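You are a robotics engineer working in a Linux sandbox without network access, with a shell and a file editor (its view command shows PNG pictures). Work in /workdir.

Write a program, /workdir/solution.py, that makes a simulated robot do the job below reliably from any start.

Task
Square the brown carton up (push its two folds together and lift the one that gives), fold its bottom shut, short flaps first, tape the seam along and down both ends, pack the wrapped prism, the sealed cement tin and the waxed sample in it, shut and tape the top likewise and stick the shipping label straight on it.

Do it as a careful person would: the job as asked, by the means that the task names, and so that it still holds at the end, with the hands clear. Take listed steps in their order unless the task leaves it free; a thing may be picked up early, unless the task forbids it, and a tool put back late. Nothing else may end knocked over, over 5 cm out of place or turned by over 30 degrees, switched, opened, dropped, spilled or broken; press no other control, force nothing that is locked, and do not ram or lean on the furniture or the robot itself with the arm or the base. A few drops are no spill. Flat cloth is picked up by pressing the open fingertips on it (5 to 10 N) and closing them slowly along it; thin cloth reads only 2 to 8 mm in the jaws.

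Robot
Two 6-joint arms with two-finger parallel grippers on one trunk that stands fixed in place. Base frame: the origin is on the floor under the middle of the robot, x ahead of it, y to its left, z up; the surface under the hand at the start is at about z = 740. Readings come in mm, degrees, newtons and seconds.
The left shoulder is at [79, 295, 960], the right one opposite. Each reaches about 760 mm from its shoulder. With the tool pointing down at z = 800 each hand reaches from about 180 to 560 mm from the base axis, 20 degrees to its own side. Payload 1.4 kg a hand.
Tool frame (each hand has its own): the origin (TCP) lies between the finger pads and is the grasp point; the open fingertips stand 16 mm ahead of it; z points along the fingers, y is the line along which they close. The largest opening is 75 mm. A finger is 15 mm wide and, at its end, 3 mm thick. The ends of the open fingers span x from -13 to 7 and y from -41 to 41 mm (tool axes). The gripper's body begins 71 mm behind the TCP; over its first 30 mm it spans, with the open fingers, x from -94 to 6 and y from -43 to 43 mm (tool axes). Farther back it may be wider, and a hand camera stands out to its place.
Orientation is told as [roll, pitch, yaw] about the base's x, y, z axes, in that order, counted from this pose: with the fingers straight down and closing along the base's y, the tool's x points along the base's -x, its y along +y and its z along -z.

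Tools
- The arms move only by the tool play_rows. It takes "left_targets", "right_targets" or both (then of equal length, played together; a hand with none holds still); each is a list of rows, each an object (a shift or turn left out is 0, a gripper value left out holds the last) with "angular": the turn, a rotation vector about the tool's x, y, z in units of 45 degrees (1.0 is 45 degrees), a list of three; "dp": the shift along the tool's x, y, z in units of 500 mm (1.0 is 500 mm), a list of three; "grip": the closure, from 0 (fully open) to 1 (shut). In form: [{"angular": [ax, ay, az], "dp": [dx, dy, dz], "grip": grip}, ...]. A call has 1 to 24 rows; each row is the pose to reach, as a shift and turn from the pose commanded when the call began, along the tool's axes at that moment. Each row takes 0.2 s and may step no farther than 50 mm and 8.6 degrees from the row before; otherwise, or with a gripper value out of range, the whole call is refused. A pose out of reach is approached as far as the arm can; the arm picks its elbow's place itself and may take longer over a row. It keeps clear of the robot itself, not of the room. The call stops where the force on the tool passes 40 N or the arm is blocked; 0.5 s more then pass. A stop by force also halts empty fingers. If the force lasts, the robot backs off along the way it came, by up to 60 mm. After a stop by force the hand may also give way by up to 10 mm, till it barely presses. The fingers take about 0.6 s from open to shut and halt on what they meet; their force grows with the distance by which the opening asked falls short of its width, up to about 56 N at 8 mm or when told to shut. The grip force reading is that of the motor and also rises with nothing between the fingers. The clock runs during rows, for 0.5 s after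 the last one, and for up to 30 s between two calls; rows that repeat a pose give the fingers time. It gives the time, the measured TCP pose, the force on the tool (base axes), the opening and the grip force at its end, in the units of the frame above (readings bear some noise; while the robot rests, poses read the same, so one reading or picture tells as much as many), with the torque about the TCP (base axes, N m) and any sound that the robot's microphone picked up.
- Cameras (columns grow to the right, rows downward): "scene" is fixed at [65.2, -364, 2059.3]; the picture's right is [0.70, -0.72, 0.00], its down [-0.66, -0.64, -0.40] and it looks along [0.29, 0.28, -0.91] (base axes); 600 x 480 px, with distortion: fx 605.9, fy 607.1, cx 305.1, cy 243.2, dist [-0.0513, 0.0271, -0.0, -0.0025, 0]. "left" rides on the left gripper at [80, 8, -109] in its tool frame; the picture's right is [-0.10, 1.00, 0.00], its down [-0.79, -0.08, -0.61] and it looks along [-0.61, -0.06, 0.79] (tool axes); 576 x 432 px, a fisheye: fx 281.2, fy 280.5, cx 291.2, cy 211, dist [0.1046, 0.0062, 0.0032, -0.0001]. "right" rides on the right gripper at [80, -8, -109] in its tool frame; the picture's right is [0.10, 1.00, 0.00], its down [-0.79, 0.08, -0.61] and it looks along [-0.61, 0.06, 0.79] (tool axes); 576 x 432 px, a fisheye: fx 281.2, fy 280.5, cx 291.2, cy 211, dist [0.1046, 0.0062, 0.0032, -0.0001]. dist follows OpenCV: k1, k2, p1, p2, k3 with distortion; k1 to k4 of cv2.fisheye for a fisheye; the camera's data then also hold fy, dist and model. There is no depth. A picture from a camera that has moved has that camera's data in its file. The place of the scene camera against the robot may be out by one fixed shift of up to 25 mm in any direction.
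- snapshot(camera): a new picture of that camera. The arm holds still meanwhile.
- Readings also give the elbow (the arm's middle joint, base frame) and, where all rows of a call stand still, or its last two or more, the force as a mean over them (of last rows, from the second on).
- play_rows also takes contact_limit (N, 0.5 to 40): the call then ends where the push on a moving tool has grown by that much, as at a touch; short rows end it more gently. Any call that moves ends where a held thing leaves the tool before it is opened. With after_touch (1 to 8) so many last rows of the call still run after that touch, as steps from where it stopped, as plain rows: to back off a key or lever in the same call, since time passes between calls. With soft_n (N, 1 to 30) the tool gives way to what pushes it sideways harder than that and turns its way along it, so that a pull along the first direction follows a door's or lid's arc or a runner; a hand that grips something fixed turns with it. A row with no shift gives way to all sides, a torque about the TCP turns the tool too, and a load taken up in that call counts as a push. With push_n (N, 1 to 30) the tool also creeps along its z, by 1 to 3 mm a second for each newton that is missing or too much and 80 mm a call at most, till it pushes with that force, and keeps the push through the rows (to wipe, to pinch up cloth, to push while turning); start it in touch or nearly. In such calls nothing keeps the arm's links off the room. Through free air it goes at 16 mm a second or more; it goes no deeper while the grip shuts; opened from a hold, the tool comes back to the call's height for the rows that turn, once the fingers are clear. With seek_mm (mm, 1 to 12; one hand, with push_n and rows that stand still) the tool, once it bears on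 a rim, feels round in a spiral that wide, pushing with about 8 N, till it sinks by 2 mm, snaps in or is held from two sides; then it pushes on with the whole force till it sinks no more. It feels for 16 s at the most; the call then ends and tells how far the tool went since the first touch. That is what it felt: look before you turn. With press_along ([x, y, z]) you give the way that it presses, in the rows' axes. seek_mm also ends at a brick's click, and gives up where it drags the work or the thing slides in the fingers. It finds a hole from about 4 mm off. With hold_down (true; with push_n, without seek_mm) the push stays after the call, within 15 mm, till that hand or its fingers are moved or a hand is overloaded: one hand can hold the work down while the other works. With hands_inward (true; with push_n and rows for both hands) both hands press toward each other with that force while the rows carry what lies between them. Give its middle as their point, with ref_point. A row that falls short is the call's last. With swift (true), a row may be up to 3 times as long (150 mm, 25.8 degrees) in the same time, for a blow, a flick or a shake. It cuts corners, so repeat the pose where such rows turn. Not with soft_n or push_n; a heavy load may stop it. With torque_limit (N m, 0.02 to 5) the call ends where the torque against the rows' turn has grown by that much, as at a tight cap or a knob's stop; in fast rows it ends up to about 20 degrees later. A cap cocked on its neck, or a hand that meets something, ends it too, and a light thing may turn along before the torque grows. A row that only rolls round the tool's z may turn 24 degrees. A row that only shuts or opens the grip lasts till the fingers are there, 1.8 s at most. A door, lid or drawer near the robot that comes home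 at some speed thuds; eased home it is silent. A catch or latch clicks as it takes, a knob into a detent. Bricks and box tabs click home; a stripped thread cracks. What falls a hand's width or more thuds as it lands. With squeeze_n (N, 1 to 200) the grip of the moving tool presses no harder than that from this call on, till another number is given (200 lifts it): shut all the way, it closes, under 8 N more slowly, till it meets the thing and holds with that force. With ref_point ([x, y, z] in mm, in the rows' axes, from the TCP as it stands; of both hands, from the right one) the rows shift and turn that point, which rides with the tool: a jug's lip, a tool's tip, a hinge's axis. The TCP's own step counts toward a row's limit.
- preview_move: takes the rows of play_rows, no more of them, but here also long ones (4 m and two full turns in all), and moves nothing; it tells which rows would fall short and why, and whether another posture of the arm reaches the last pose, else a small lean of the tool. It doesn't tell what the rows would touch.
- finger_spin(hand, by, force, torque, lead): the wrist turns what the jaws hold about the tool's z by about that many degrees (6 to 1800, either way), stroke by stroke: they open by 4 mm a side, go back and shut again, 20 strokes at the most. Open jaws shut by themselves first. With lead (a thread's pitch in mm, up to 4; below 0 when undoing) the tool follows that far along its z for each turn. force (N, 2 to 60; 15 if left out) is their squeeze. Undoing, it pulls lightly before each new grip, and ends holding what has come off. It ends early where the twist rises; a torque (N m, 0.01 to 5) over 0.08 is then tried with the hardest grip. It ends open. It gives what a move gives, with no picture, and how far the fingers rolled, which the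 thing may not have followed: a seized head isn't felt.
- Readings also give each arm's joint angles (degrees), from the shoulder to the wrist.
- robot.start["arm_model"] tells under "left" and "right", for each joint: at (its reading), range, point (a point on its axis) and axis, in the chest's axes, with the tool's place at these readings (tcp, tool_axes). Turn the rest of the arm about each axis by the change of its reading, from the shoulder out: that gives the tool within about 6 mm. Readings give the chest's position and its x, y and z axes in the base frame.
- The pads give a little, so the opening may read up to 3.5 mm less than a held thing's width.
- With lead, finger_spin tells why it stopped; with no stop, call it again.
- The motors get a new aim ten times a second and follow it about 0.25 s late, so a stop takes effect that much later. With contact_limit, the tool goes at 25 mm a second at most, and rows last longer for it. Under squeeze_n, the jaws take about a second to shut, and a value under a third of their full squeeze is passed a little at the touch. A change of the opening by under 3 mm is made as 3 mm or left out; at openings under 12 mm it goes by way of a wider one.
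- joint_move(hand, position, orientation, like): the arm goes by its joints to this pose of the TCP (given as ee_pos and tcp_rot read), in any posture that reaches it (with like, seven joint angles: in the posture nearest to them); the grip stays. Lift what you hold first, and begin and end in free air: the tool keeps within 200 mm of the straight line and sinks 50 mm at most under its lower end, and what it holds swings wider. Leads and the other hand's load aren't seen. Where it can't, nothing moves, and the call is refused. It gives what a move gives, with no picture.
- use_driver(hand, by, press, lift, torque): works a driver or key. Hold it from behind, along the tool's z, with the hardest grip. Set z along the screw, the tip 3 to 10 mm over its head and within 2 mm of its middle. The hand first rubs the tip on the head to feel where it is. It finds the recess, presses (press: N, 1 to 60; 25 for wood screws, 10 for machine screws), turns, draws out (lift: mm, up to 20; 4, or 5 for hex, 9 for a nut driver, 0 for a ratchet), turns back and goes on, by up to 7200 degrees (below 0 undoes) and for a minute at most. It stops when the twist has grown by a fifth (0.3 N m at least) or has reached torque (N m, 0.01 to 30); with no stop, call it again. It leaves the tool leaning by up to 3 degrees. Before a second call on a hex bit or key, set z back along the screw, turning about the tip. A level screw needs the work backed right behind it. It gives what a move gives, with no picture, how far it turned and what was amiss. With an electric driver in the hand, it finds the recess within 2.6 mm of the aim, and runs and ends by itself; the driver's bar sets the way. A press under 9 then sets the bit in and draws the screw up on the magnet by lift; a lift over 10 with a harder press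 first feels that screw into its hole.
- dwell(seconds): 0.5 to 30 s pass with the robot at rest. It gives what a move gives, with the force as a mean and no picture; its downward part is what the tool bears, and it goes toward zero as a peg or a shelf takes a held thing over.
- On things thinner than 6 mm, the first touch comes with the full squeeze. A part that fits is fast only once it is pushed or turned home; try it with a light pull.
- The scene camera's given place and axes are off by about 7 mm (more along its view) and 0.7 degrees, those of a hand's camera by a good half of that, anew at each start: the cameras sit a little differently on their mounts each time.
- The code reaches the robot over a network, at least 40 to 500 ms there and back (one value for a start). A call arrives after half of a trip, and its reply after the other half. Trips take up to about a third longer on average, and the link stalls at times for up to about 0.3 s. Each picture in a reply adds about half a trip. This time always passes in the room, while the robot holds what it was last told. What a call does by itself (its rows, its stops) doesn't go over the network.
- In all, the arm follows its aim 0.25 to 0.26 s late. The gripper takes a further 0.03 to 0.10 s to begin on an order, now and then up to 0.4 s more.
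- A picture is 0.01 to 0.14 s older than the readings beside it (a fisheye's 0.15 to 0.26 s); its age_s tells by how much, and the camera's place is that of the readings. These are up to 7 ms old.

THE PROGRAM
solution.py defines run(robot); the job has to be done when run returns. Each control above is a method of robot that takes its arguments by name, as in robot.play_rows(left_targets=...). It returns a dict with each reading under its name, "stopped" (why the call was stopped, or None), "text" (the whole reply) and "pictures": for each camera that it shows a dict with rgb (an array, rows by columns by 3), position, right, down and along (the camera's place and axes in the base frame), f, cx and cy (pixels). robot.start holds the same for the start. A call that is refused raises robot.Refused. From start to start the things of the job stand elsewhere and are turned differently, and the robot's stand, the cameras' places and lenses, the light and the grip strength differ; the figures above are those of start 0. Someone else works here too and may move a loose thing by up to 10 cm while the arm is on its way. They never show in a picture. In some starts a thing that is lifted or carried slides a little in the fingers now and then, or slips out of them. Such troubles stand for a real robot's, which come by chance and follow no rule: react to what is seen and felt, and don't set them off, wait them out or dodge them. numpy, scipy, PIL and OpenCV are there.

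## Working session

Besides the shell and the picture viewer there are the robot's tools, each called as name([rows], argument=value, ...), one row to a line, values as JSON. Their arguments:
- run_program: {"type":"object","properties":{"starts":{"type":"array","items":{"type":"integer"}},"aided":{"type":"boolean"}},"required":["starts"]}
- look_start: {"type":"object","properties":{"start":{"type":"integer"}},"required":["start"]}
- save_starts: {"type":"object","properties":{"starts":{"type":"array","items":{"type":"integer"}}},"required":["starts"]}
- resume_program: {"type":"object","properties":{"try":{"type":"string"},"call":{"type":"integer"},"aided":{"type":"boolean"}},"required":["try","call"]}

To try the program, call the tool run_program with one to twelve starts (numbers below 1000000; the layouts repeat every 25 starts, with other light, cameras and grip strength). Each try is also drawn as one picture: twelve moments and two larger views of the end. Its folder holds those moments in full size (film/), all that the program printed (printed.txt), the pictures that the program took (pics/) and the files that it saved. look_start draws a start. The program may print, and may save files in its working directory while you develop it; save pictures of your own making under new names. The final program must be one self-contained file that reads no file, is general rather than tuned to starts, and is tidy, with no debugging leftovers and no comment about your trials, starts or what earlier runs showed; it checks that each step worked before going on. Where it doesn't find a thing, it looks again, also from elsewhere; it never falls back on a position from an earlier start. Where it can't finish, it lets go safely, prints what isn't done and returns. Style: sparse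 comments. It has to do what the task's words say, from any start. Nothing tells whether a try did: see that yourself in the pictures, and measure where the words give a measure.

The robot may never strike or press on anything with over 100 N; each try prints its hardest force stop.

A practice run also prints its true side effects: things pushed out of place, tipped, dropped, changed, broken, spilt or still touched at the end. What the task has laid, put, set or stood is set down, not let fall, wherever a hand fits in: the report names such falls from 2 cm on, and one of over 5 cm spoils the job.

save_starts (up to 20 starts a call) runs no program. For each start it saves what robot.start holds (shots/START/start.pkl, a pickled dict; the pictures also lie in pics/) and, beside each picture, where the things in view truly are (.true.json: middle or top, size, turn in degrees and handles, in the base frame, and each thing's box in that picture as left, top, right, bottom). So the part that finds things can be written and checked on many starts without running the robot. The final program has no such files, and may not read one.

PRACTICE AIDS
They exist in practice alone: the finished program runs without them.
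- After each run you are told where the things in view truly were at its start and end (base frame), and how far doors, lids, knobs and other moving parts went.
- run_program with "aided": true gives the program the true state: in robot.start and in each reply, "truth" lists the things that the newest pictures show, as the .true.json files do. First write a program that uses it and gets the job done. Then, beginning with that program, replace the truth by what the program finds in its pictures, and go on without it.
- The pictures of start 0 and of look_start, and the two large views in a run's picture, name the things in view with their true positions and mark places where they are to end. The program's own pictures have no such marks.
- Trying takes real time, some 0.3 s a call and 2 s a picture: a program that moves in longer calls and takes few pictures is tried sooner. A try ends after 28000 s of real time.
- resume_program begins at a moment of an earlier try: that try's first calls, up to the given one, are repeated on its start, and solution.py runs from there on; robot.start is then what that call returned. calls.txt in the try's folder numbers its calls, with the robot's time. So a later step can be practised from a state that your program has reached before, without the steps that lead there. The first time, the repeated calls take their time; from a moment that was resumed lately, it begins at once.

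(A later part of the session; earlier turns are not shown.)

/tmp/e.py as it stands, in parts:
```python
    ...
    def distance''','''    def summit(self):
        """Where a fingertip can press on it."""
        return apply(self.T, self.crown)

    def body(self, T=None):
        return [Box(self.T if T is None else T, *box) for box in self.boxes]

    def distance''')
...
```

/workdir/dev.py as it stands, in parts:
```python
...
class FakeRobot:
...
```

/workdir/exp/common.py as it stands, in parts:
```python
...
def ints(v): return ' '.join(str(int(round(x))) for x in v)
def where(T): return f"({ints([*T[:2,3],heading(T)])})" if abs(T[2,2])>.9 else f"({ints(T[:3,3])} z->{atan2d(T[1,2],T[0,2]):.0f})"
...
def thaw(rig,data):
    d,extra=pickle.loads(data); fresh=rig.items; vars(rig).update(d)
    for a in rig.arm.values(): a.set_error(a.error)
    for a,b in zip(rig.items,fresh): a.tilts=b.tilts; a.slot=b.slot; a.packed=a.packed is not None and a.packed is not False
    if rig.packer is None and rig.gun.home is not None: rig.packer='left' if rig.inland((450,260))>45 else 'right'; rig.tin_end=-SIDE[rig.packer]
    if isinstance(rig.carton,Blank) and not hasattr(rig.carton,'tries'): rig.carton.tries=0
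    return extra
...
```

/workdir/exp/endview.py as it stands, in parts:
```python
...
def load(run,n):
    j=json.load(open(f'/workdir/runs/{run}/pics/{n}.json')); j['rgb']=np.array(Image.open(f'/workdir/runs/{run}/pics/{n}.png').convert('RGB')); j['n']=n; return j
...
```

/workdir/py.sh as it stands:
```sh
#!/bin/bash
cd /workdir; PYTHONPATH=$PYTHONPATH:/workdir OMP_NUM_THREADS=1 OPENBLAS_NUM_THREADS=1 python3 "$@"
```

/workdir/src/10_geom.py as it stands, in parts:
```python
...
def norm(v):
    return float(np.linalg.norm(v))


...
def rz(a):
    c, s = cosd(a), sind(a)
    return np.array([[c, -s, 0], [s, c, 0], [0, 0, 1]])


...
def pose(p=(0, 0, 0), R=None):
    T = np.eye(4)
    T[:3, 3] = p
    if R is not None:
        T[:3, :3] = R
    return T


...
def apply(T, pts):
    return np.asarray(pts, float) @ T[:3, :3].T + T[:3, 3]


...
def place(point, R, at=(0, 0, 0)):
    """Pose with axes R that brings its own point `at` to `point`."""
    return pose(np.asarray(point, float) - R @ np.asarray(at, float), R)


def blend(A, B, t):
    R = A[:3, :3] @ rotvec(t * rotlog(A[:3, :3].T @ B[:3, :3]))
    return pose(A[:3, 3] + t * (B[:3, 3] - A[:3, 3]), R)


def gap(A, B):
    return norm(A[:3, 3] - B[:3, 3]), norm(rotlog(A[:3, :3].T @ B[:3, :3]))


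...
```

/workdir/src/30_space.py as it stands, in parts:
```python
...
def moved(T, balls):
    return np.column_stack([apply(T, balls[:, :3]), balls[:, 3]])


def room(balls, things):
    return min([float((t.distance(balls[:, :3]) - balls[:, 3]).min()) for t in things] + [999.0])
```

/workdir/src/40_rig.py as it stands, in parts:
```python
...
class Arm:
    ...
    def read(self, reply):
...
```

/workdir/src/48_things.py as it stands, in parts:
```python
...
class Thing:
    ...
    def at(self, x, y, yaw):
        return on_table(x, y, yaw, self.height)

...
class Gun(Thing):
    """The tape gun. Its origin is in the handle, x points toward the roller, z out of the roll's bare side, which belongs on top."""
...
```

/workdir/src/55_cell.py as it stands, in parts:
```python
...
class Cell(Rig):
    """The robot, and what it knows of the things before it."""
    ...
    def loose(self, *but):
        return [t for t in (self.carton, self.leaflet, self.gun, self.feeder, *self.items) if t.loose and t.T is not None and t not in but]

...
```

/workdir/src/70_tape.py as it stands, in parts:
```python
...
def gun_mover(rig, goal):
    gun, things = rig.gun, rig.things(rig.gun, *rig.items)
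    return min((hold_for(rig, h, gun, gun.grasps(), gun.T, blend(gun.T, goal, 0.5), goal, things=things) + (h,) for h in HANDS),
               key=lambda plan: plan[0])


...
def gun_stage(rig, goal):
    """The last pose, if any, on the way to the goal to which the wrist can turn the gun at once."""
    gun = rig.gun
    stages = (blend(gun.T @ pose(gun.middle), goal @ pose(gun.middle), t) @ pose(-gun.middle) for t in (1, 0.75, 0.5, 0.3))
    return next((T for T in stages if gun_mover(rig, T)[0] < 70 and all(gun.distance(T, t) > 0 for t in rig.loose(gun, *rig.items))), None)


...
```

View /workdir/v/a.png

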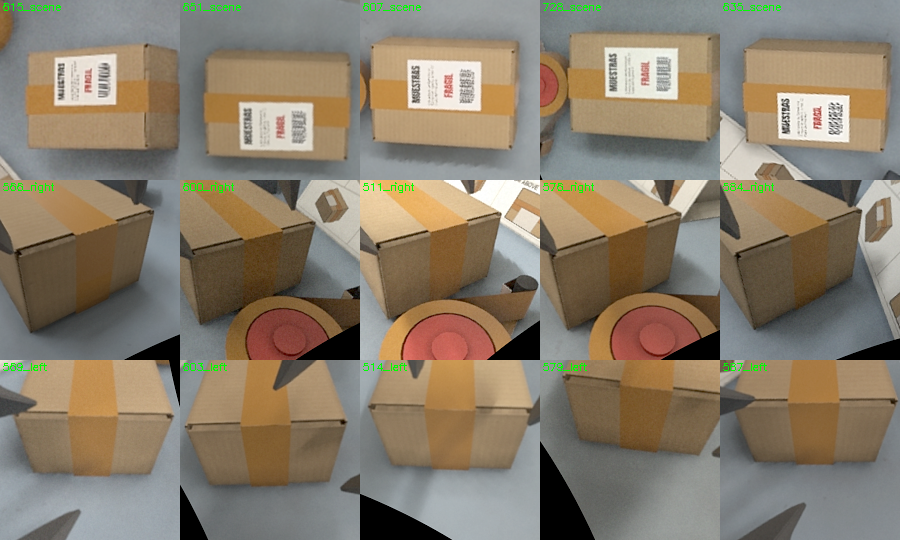

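View /workdir/runs/159_start167/film.png

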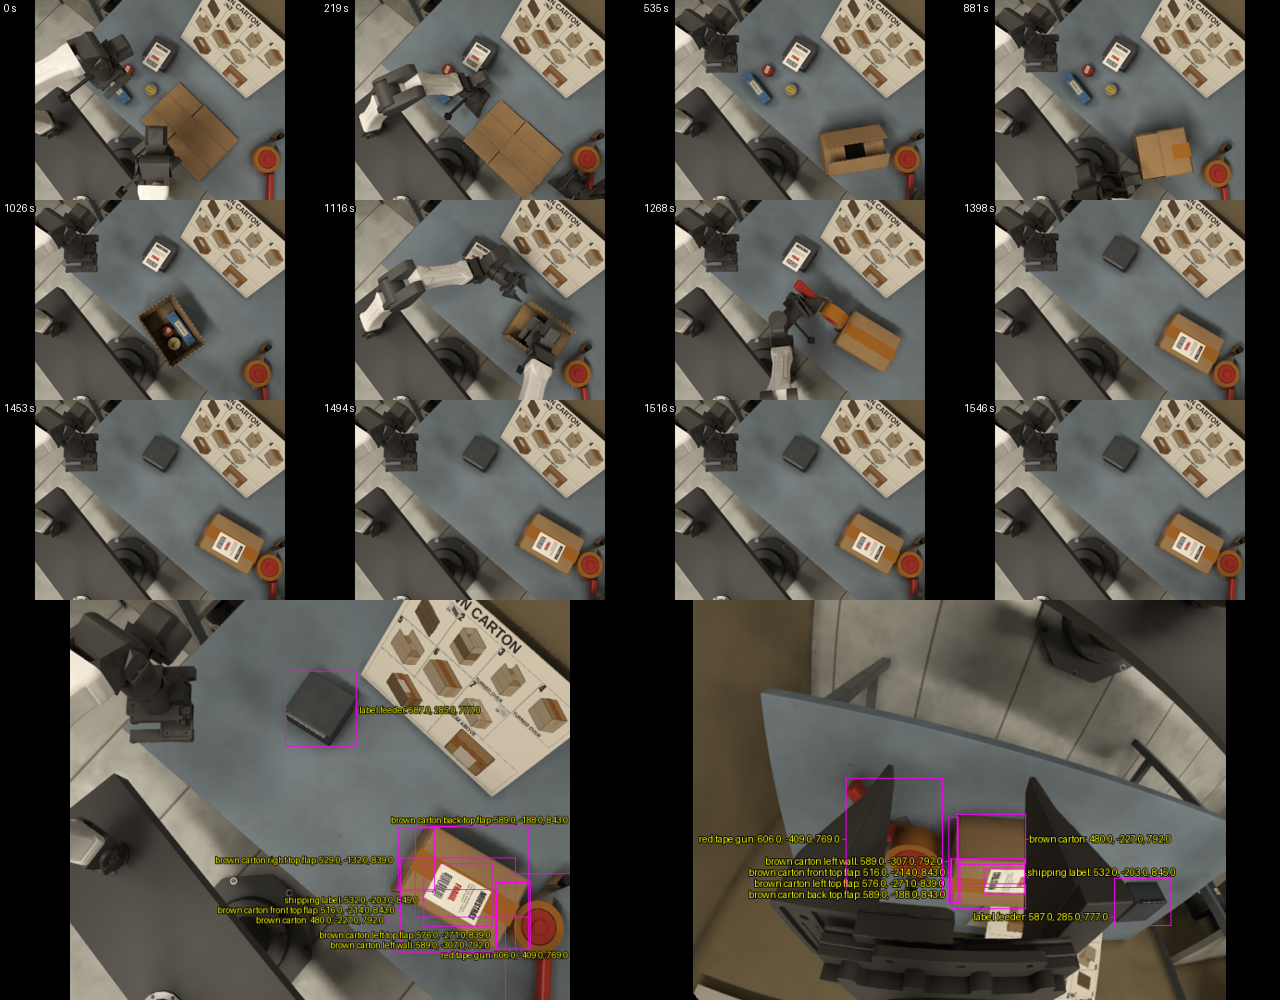

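View /workdir/runs/159_start165/film.png

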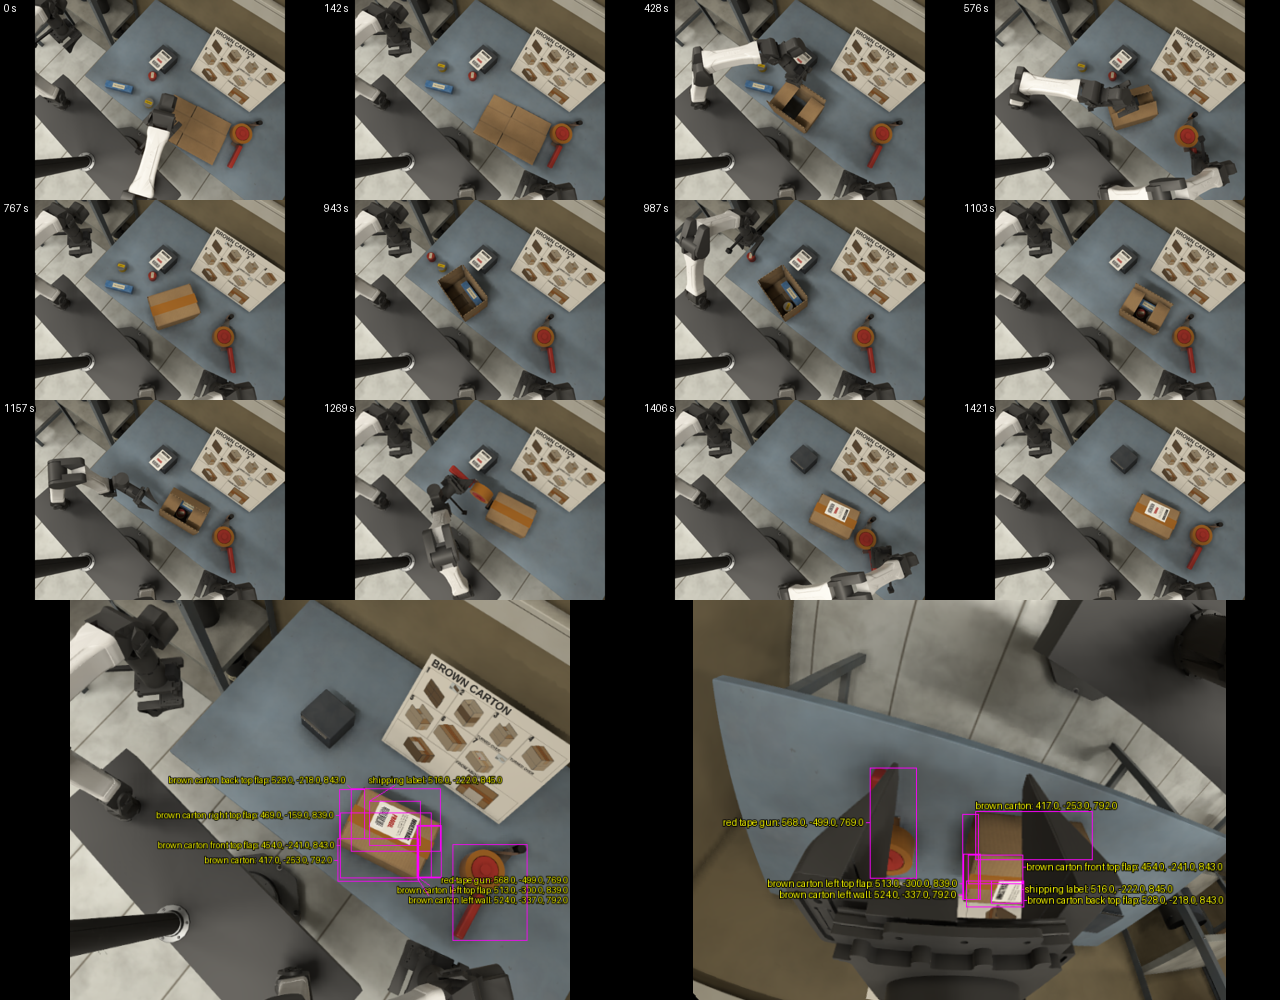

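```bash
cd /workdir && ls lay | head -30 | tr '\n' ' '; grep -h -o '"name": "red tape gun"[^}]*' shots/17/pics/*.true.json shots/16/pics/*.true.json | cut -c1-200; python3 - <<'E'
import json,glob
for s in (16,17,41,42,66,67):
    for f in glob.glob(f'shots/{s}/pics/*.true.json'):
        for t in json.load(open(f))['things']:
            if 'gun' in t['name']: print(s,t['centre'],t['yaw'])
from PIL import Image, ImageDraw
def sheet(run,lo,hi,n):
    fs=[f for f in sorted(glob.glob(f'runs/{run}/pics/*_scene.png'),key=lambda f:int(f.split('/')[-1].split('_')[0])) if lo<=int(f.split('/')[-1].split('_')[0])<=hi]
    print(run,[f.split('/')[-1][:3] for f in fs])
    return fs
fs=sheet('159_start167',190,400,12)
fs=fs[:24]
W=Image.new('RGB',(6*250,4*230))
for i,f in enumerate(fs):
    m=Image.open(f).convert('RGB').crop((225,135,600,480)).resize((250,230)); ImageDraw.Draw(m).text((2,2),f.split('/')[-1][:3],fill=(0,255,0)); W.paste(m,(250*(i%6),230*(i//6)))
W.save('v/a.png')
E
sed -n '/^def label_cost/,$p' src/74_label.py
```

```text
0.pkl 1.pkl 10.pkl 11.pkl 12.pkl 13.pkl 14.pkl 15.pkl 16.pkl 17.pkl 18.pkl 19.pkl 2.pkl 20.pkl 21.pkl 22.pkl 23.pkl 24.pkl 3.pkl 4.pkl 5.pkl 6.pkl 7.pkl 8.pkl 9.pkl 159_start167 ['203', '208', '222', '226', '236', '240', '247', '294', '298', '305', '354', '360', '365', '373', '378', '386', '390', '398']
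def label_cost(rig, B, things):
    """That takes in leaving the tape gun's own place free."""
    return label_for(rig, B, things)[0] + 2 * max(0, 10 - room(moved(rig.gun.home, Gun.balls), [carton_body(B, LID, LID)]))


def take_label(rig):
    position(rig, label_cost, [(480, -90, -60)], dragging, 30)
    way = label_for(rig, rig.carton.T, rig.things(rig.carton))[1]
    require(way, "the label is out of reach")
    hand, (grasp, pitch) = way
    rig.travel(hand, peeling(rig.feeder.T, grasp, pitch)[0], rig.things(), opening=30 + pitch / 2)
    rig.watch()
    rig.trim(hand)
    rig.look(hand); log("label", hand, grasp[:3, 2], grasp[2, 1], pitch)  # dev
    poses = peeling(rig.feeder.T, grasp, pitch)
    rig.go(hand, poses[1], mm=8)
    rig.grip(hand, 0)
    log("   opening", rig.arm[hand].opening)  # dev
    require(rig.arm[hand].opening < 3, "the jaws have not shut on the label")
    rig.arm[hand].hold(rig.label, grasp)
    rig.label.grasp = grasp
    rig.go(hand, *poses[2:], mm=5)


def confirm_taken(rig, views):
    """Makes sure that the label has left the feeder."""
    feeder = rig.feeder
    waiting = shows(Feeder(), past(views, feeder, rig.loose(feeder)), feeder.T, "white") > 0.45
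    log("   on feeder", round(shows(Feeder(), past(views, feeder, rig.loose(feeder)), feeder.T, "white"), 2))  # dev
    if waiting:
        rig.label.grasp = None
        for arm in rig.arm.values():
            arm.hold(None)
    require(not waiting, "the label is still on the feeder")


def stick_label(rig):
    """One hand lays the label's far end on the lid, the other presses it on and wipes it down."""
    arm = next(arm for arm in rig.arm.values() if arm.held)
    hand, other = arm.hand, rig.other(arm.hand).hand

    def plan(B):
        arm.hold(rig.label)
        found = lay_for(rig, hand, [(0, [rig.label.grasp])], B, rig.things(rig.carton))
        arm.hold(rig.label, rig.label.grasp)
        return found

    def tip(x, z=0.0):
        return tip_on(apply(S, (x, 0, z)), R, -UP)

    def press(x):
        rig.go(other, tip(x, 30))
        rig.go(other, tip(x), mm=6)
        rig.run({other: [tip(x)] * 2}, push={other: [-UP * 4, -UP * 7]}, rest=3)

    if not plan(rig.carton.T)[1]:
        draw(rig, rig.carton, lambda B: plan(B)[0])
    way = plan(rig.carton.T)[1]
    require(way, "the lid is out of reach")
    S, (grasp,), R = way
    rig.travel(hand, laying(S, grasp, *LAYING[0]), rig.things(), speed=0.6)
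    confirm_taken(rig, [rig.look("scene")])
    rig.watch(other)
    arm.hold(rig.label)
    rig.travel(other, tip(85, 50), rig.things(), opening=0)
    rig.trim(hand)
    rig.look(hand)  # dev
    rig.go(hand, *[laying(S, grasp, *at) for at in LAYING[1:]], mm=4)
    trace(rig, "laid"); rig.look(other)  # dev
    press(42)
    arm.hold(None)
    rig.grip(hand, 10)
    rig.go(hand, laying(S, grasp, *LEAVING), mm=5)
    rig.park(hand)
    for x in (14, -14, -42):
        rig.go(other, tip(x + 28), tip(x + 28, 35), mm=12)
        press(x)
        rig.look(other)  # dev
    rig.go(other, tip(-42), tip(-42, 50))


def labelled(rig):
    views, B = rig.review(), rig.carton.T
    confirm_taken(rig, views)
    score, T = likeliest(track(rig.label, views[:1], S) for S in label_places(B)[::2])
    log("   label", round(score, 2), T is not None and off(rig.label, T, B), "true", off(rig.label, true_pose(rig.label, DEV["truth"]), true_pose(rig.carton, DEV["truth"])))  # dev
    return score > 0.45 and abs(wrap(heading(T) - heading(B), 180)) < 10 and (np.abs(apply(inv(B), T[:3, 3]))[:2] < (60, 46)).all()


def label(rig):
    if rig.label.grasp is None:
        take_label(rig)
    if any(arm.held for arm in rig.arm.values()):
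        stick_label(rig)
    require(labelled(rig), "the label is not straight on the lid")
```

View /workdir/v/a.png

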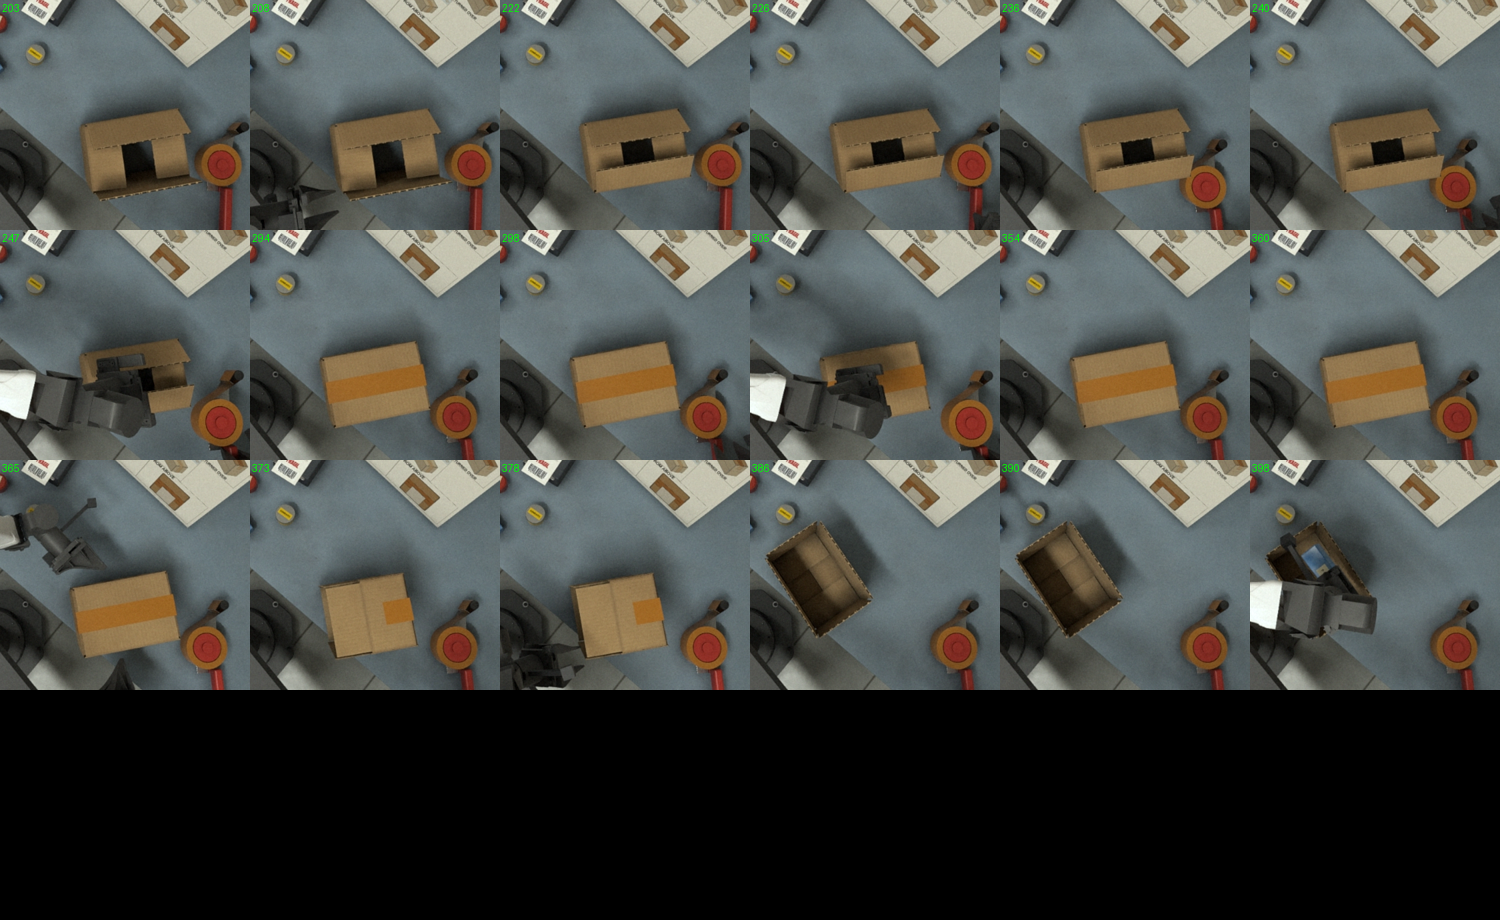

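```bash
cd /workdir && tail -22 dry.py | head -14; cat > /tmp/g.py <<'E'
exec(open('/workdir/dev.py').read())
for lay,g,c in((17,(606,-409,43),(552.5,-201.5,-71)),(16,(598,-356,40),(552,-146.5,-72))):
    rig=Cell(FakeRobot(20)); thaw(rig,open(f'lay/{lay}.pkl','rb').read()); G=rig.gun
    T=place((*g[:2],769),rz(g[2]),(94,16,0)); G.T=T
    print(lay,'home',where(G.home),ints(apply(G.home,(94,16,0))),'end',where(T),gap(T,G.home),norm(apply(T,G.middle)-apply(G.home,G.middle)))
    r2=Cell(FakeRobot(20)); thaw(r2,open('runs/151_start146/mark14.pkl','rb').read()); rig.carton=r2.carton; rig.items=r2.items; rig.label=r2.label
    rig.carton.T=rig.carton.at(*c)
    print(' dist home',G.distance(G.home,rig.carton),'balls',room(moved(G.home,Gun.balls),rig.carton.body()),'now',G.distance(T,rig.carton),gun_mover(rig,G.home)[0], (lambda S:S is not None and where(S))(gun_stage(rig,G.home)))
    for t in (1,.75,.5,.3):
        S=blend(G.T @ pose(G.middle), G.home @ pose(G.middle), t) @ pose(-G.middle); print('  ',t,where(S),gun_mover(rig,S)[0],[round(G.distance(S,o)) for o in rig.loose(G)])
E
./py.sh /tmp/g.py; for r in 166 167; do ls runs/159_start$r/pics | grep png | sort -n | tail -45 | tr '\n' ' ' | sed 's/.png//g'; echo; done
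```

```text
_req=require
def require(c,m): _req(c or 'in the jaws' in m or 'not taken' in m,m)
for name in [a for a in sys.argv[1:] if a!='-v']:
    rig=Cell(FakeRobot(20)); k0=thaw(rig,open(name if '.pkl' in name else f'lay/{name}.pkl','rb').read())['k']; OUT.clear(); t0=time.time(); DEV['rows']=0
    noise=np.random.default_rng([SEED,sum(name.encode())])
    if name.isdigit(): rig.clear_view(load_view(f'shots/{name}/pics/000_scene.png'))
    for h,a in rig.arm.items(): a.q=a.aim=a.command=a.solve(rig.parks[h])[0]
    for k,(n,step) in list(enumerate(STEPS))[k0:]:
        t=time.time(); DEV['pos']=''; open(f'/tmp/st_{name.split("/")[-1]}_{k}.pkl','wb').write(freeze(rig,k=k))
        try:
            for again in range(6):
                try:
                    if again: let_go(rig)
                    step(rig); break
17 home (561 -471 46) 615 -393 769 end (548 -485 43) (18.634925795400083, 2.9189494764299186) 19.021425084761074
 dist home -12.084609806598635 balls 1.681975963520017 now 3.212702619082407 7.438180486130334 False
   1 (561 -471 46) 7.438180486130334 [-12, 170, 496]
   0.75 (558 -475 45) 6.932767857569863 [-8, 175, 500]
   0.5 (555 -478 44) 6.565266459734422 [-4, 181, 504]
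   0.3 (552 -481 44) 6.358119958962485 [-1, 185, 507]
16 home (558 -424 35) 626 -356 769 end (536 -429 40) (22.707775731073145, 4.766661900884275) 29.02111554607343
 dist home 19.223886266018297 balls 27.647420821135086 now 5.05239409624221 4.676479122008709 (558 -424 35)
   1 (558 -424 35) 4.676479122008709 [19, 76, 509]
   0.75 (553 -425 36) 4.676479122008709 [16, 81, 506]
   0.5 (547 -426 38) 4.676479122008709 [12, 86, 503]
   0.3 (543 -427 39) 4.676479122008709 [9, 90, 501]
424_scene 425_left 438_scene 439_left 440_right 442_scene 443_left 454_scene 455_left 456_right 458_scene 459_right 465_scene 466_left 478_right 486_right 488_right 507_scene 508_left 509_right 511_right 514_left 517_scene 524_scene 525_scene 526_right 549_scene 550_left 551_right 553_scene 554_right 563_scene 564_right 566_scene 567_right 578_scene 579_right 581_scene 582_right 592_scene 593_right 595_scene 596_right 607_scene 608_right 
552_right 554_right 572_scene 573_left 574_right 576_right 579_left 583_scene 590_scene 591_scene 592_right 615_scene 616_left 617_right 619_scene 620_right 631_scene 632_right 634_scene 635_right 644_scene 645_right 647_scene 648_right 659_scene 660_right 662_scene 663_right 674_scene 675_right 677_scene 678_right 690_scene 691_right 693_scene 694_right 705_scene 706_right 708_scene 709_right 722_scene 723_right 728_scene 729_left 730_right 
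```

```bash
cd /workdir && cat > /tmp/h.py <<'E'
import glob,numpy as np,cv2
from PIL import Image, ImageDraw
rows=[]
for run,ns in(('159_start166',(0,549,563,578,592,607)),('159_start167',(0,615,631,644,659,722))):
    fs=sorted(glob.glob(f'runs/{run}/pics/*_scene.png'),key=lambda f:int(f.split('/')[-1].split('_')[0]))
    ims=[]
    for n in ns:
        f=fs[2] if n==0 else f'runs/{run}/pics/{n}_scene.png'
        m=Image.open(f).convert('RGB')
        if n==0:
            a=np.array(m).astype(int); red=((a[...,0]>2.2*a[...,1])&(a[...,0]>70)).astype(np.uint8); red[:,:330]=0
            y,x=np.nonzero(red); cx,cy=int(np.median(x)),int(np.median(y)); C=cv2.findContours(red,cv2.RETR_EXTERNAL,cv2.CHAIN_APPROX_NONE)[0]
        a=np.array(m); cv2.drawContours(a,C,-1,(0,255,0),1)
        m=Image.fromarray(a).crop((cx-95,cy-80,cx+65,cy+110)).resize((240,285)); ImageDraw.Draw(m).text((2,2),str(n),fill=(255,255,0)); ims.append(np.array(m))
    rows.append(np.hstack(ims))
Image.fromarray(np.vstack(rows)).save('v/a.png')
E
python3 /tmp/h.py; grep -n "def trim" -A22 src/40_rig.py; grep -n "def go(" -A14 src/40_rig.py; grep -n "def commands" -A28 src/40_rig.py; grep -n "def hold" -A12 src/40_rig.py
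```

```text
280:    def trim(self, *hands, within=3.5, tries=2):
281-        """Nudges the joints that friction has left off their aim."""
282-        for _ in range(tries):
283-            step = {}
284-            for arm in (self.arm[h] for h in hands):
285-                if arm.miss > within:
286-                    miss, lead = arm.aim - arm.q + PLAY * arm.lean, arm.command - arm.q
287-                    way, off = np.sign(miss), np.abs(miss) > np.where(miss * arm.lean > 0, 0.1, 0.35)
288-                    command = arm.q + miss + way * np.maximum(way * lead, 0.85 * friction(arm.q) - way * DROOP)
289-                    step[arm.hand] = (np.where(off, command, arm.command), arm.aim, np.where(off, way, arm.lean), None)
290-            if not step:
291-                return
292-            self.play([{h: ((self.arm[h].command + row[0]) / 2, *row[1:]) for h, row in step.items()}, step, step])
293-
294-    def grip(self, hand, opening):
295-        self.run({hand: [self.arm[hand].aim]}, {hand: opening}, rest=2)
296-
297-    def plan(self, hand, end, things, margin=20.0, opening=None):
298-        """A way for the joints from the present aim to `end` that keeps clear of the things."""
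299-        arm = self.arm[hand]
300-        things = list(things) + TRUNK + [TABLE_TOP, self.other(hand).bulk()]
301-        ends = [arm.aim, end]
302-
261:    def go(self, hand, *poses, mm=30.0, deg=5.0, opening=None, push=np.zeros(3), rest=1):
262-        self.run({hand: through([self.arm[hand].goal, *poses], mm, deg)}, {hand: opening}, {hand: push}, rest)
263-
264-    def go_both(self, left, right, mm=30.0, deg=5.0, **options):
265-        ends = {"left": left, "right": right}
266-        n = max(len(between(self.arm[h].goal, ends[h], mm, deg)) for h in HANDS)
267-        self.run({h: [blend(self.arm[h].goal, ends[h], (k + 1) / n) for k in range(n)] for h in HANDS}, **options)
268-
269-    def follow(self, paths, push, most, rows=3, opening=None):
270-        """Plays paths against a load, adding up to `most` newtons to the expected push where a hand falls behind."""
271-        extra = {h: np.zeros(3) for h in paths}
272-        for k in range(0, max(map(len, paths.values())), rows):
273-            self.run({h: path[k:k + rows] for h, path in paths.items()}, {h: opening and opening[k:k + rows] for h in paths},
274-                     {h: [force + extra[h] for force in push[h][k:k + rows]] for h in paths}, rest=0)
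275-            for h in paths:
188:    def commands(self, arm, joints, pushes, lean):
189-        """Commands that lead the joints by their friction and by the give under load."""
190-        out, last = [], arm.aim
191-        for q, push in zip(joints, pushes):
192-            lean = np.clip(lean + (q - last) / 0.15, -1, 1)
193-            last = q
194-            wrench = np.zeros(6)
195-            wrench[:len(push)] = push
196-            if arm.grasp is not None:
197-                lever = fk(arm.hand, q)[:3, :3] @ apply(inv(arm.grasp), arm.held.middle) / 1000
198-                wrench += arm.held.weight * np.r_[UP, np.cross(lever, UP)]
199-            give = np.degrees(jacobian(arm.hand, q).T @ wrench / STIFFNESS) if wrench.any() else 0.0
200-            out.append((np.clip(q + lean * friction(q) - DROOP + give, JOINT_LOW + 0.5, JOINT_HIGH - 0.5), q, lean))
201-        return out
202-
203-    def run(self, paths, opening=None, push=None, rest=1):
204-        """Plays poses (or joint angles) for one or both hands, leading them so that they push with the given wrenches."""
205-        count = max(len(p) for p in paths.values()) + rest
206-
207-        def padded(items):
208-            return list(items) + [items[-1]] * (count - len(items))
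209-
210-        plans, grips = {}, {}
211-        for h, path in paths.items():
212-            arm = self.arm[h]
213-            joints = [np.clip(p if np.ndim(p) == 1 else arm.solve(p)[0], JOINT_LOW, JOINT_HIGH) for p in path]
214-            dev_reach(arm, path)  # dev
215-            force = (push or {}).get(h, np.zeros(3))
216-            plans[h] = self.commands(arm, padded(joints), padded(force if isinstance(force, list) else [force]), arm.lean)
51:    def hold(self, thing, grasp=None):
52-        """Notes what is in the jaws and, if the hand bears it, the hand's pose in that thing's frame."""
53-        self.held, self.grasp = thing, grasp
54-        self.load = NOTHING if grasp is None else moved(inv(grasp), thing.balls)
55-
56-    def set_error(self, error):
57-        self.error = error
58-        base = arm_base(self.hand)
59-        self.drift = (fk(self.hand, USUAL_POSTURE + error[:6]) - fk(self.hand, USUAL_POSTURE))[:3, 3]
60-        self.base = pose(base - self.drift + error[6:9], rotvec(error[9:12])) @ pose(-base)
61-        self.unbase = inv(self.base)
62-        self.mount = pose(error[12:15], rotvec(error[15:18]))
63-
```

View /workdir/v/a.png

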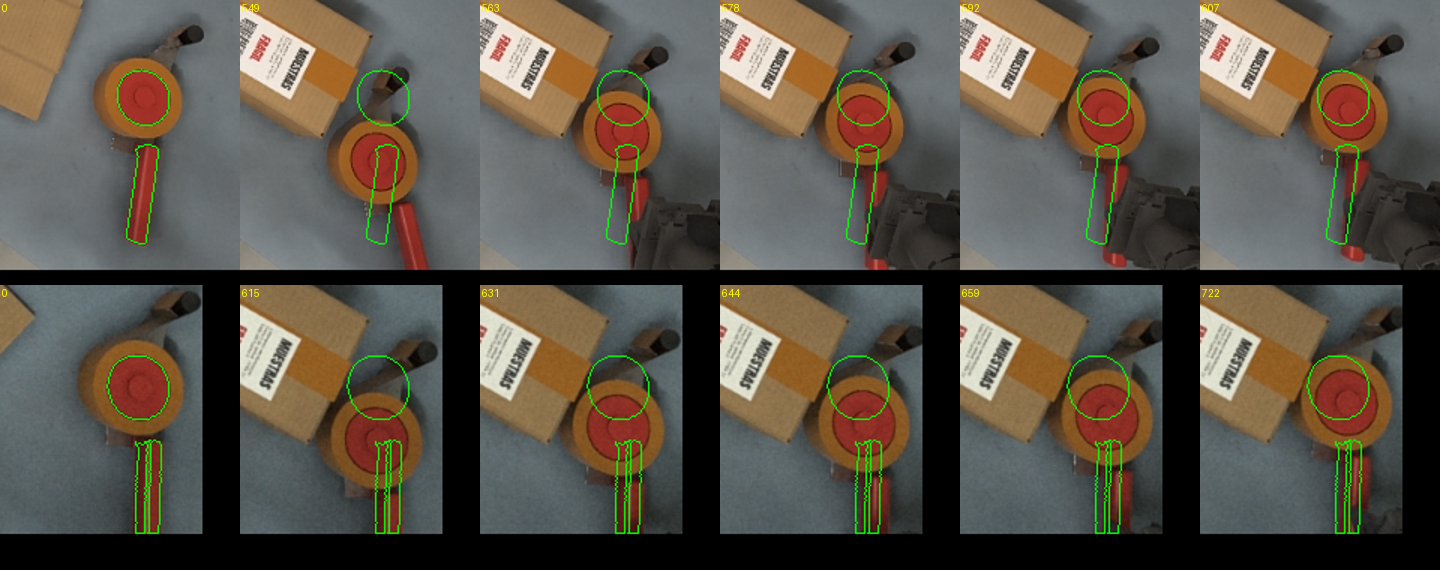

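```bash
cd /workdir; md5sum solution.py final_candidate_9.py runs/158_start159/solution.py runs/159_start168/solution.py; head -16 solution.py; echo ---; grep -nE "\bopen\(|pickle|DEV|dev_|trace\(|truth|imwrite|\.save\(|TODO|time\.sleep" solution.py; echo --- comments; grep -n "#" solution.py | cut -c1-170; echo --- prints; grep -n "print(" solution.py; echo ---; for r in runs/158_* runs/159_*; do echo "$r: $(tr '\n' ';' < $r/printed.txt)"; done
```

```text
90dba4666dc2ea1f5963ce1bfa829038  solution.py
90dba4666dc2ea1f5963ce1bfa829038  final_candidate_9.py
90dba4666dc2ea1f5963ce1bfa829038  runs/158_start159/solution.py
90dba4666dc2ea1f5963ce1bfa829038  runs/159_start168/solution.py
import copy
import functools
import heapq
import itertools
import math
import re

import cv2
import numpy as np
from scipy.spatial.distance import cdist
from scipy.spatial.transform import Rotation

HANDS = ("left", "right")
SIDE = {"left": -1.0, "right": 1.0}
TABLE = 740.0
UP = np.array([0.0, 0.0, 1.0])
---
--- comments
267:# Finger cross-sections in tool axes: z, x from, x to, thickness.
353:# Per joint: how far friction holds it behind its command, its droop, its play (degrees), its stiffness (N m / rad).
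358:FLEX = 0.5  # mm/N by which the links bend unseen by the motors
1059:# From a pixel's warmth (red over blue), green and light, all as logs against the table's, to its share of a colour.
1302:# Points on the outer and inner edges of the open fingers as the left camera sees them; the right one is its mirror.
2756:    # The bottom's first end faces away from both hands; that the tape took there has been heard.
2801:    # The tape takes only under a firm push. The full carton cannot be held here, so the roller keeps it sliding.
--- prints
3129:            print("setback:", trouble)
3139:            print("not done:", ", ".join(name for name, _ in STEPS[k:]))
3141:    print("done")
---
runs/158_start159: done;
runs/158_start160: setback: the right hand has slipped off the fold;done;
runs/158_start161: done;
runs/158_start162: done;
runs/158_start163: done;
runs/159_start164: done;
runs/159_start165: setback: the tape gun has slipped in the fingers;setback: the wrapped prism is not where it was;done;
runs/159_start166: done;
runs/159_start167: setback: the tape gun has been held up;setback: the tape gun is not back in its place;done;
runs/159_start168: done;
```

```bash
cd /workdir && python3 - <<'E'
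import glob
from PIL import Image, ImageDraw
runs=sorted(glob.glob('runs/158_*')+glob.glob('runs/159_*'))
W=Image.new('RGB',(5*320,2*256))
for i,r in enumerate(runs):
    f=sorted(glob.glob(r+'/film/*.png'))[-1]
    m=Image.open(f).convert('RGB').crop((70,0,570,400)).resize((320,256)); ImageDraw.Draw(m).text((3,3),r[-3:],fill=(0,255,0)); W.paste(m,(320*(i%5),256*(i//5)))
W.save('v/a.png')
E
```

```text
(no output)
```

View /workdir/v/a.png

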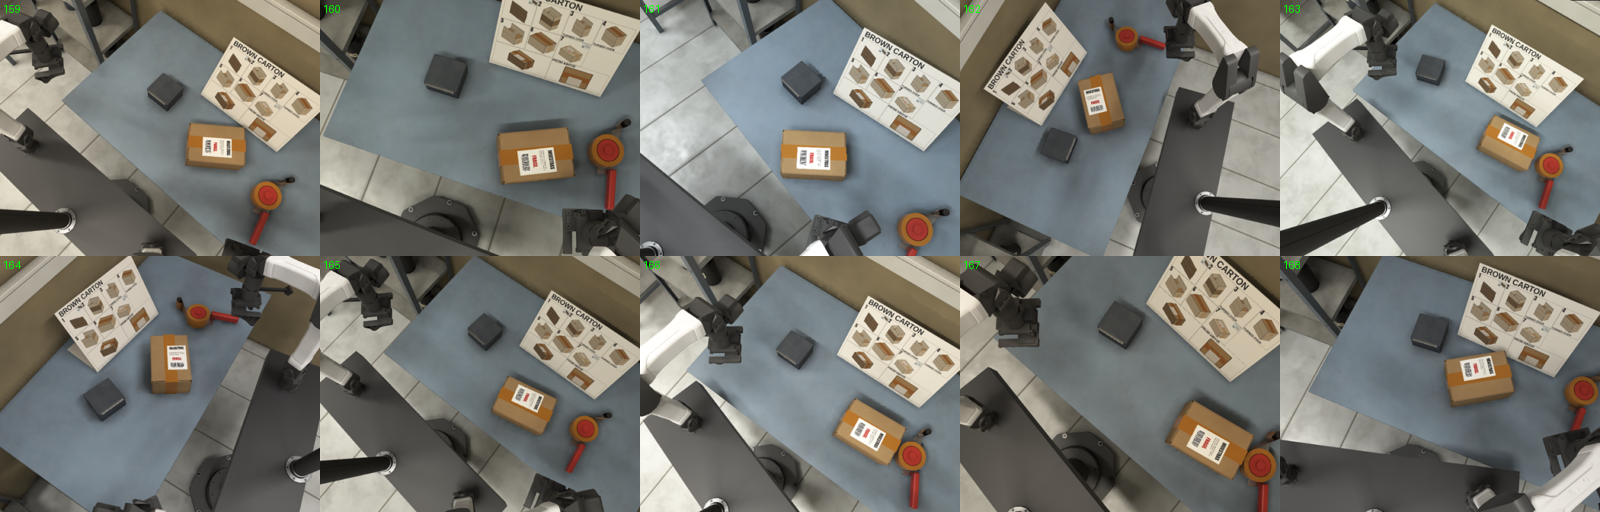

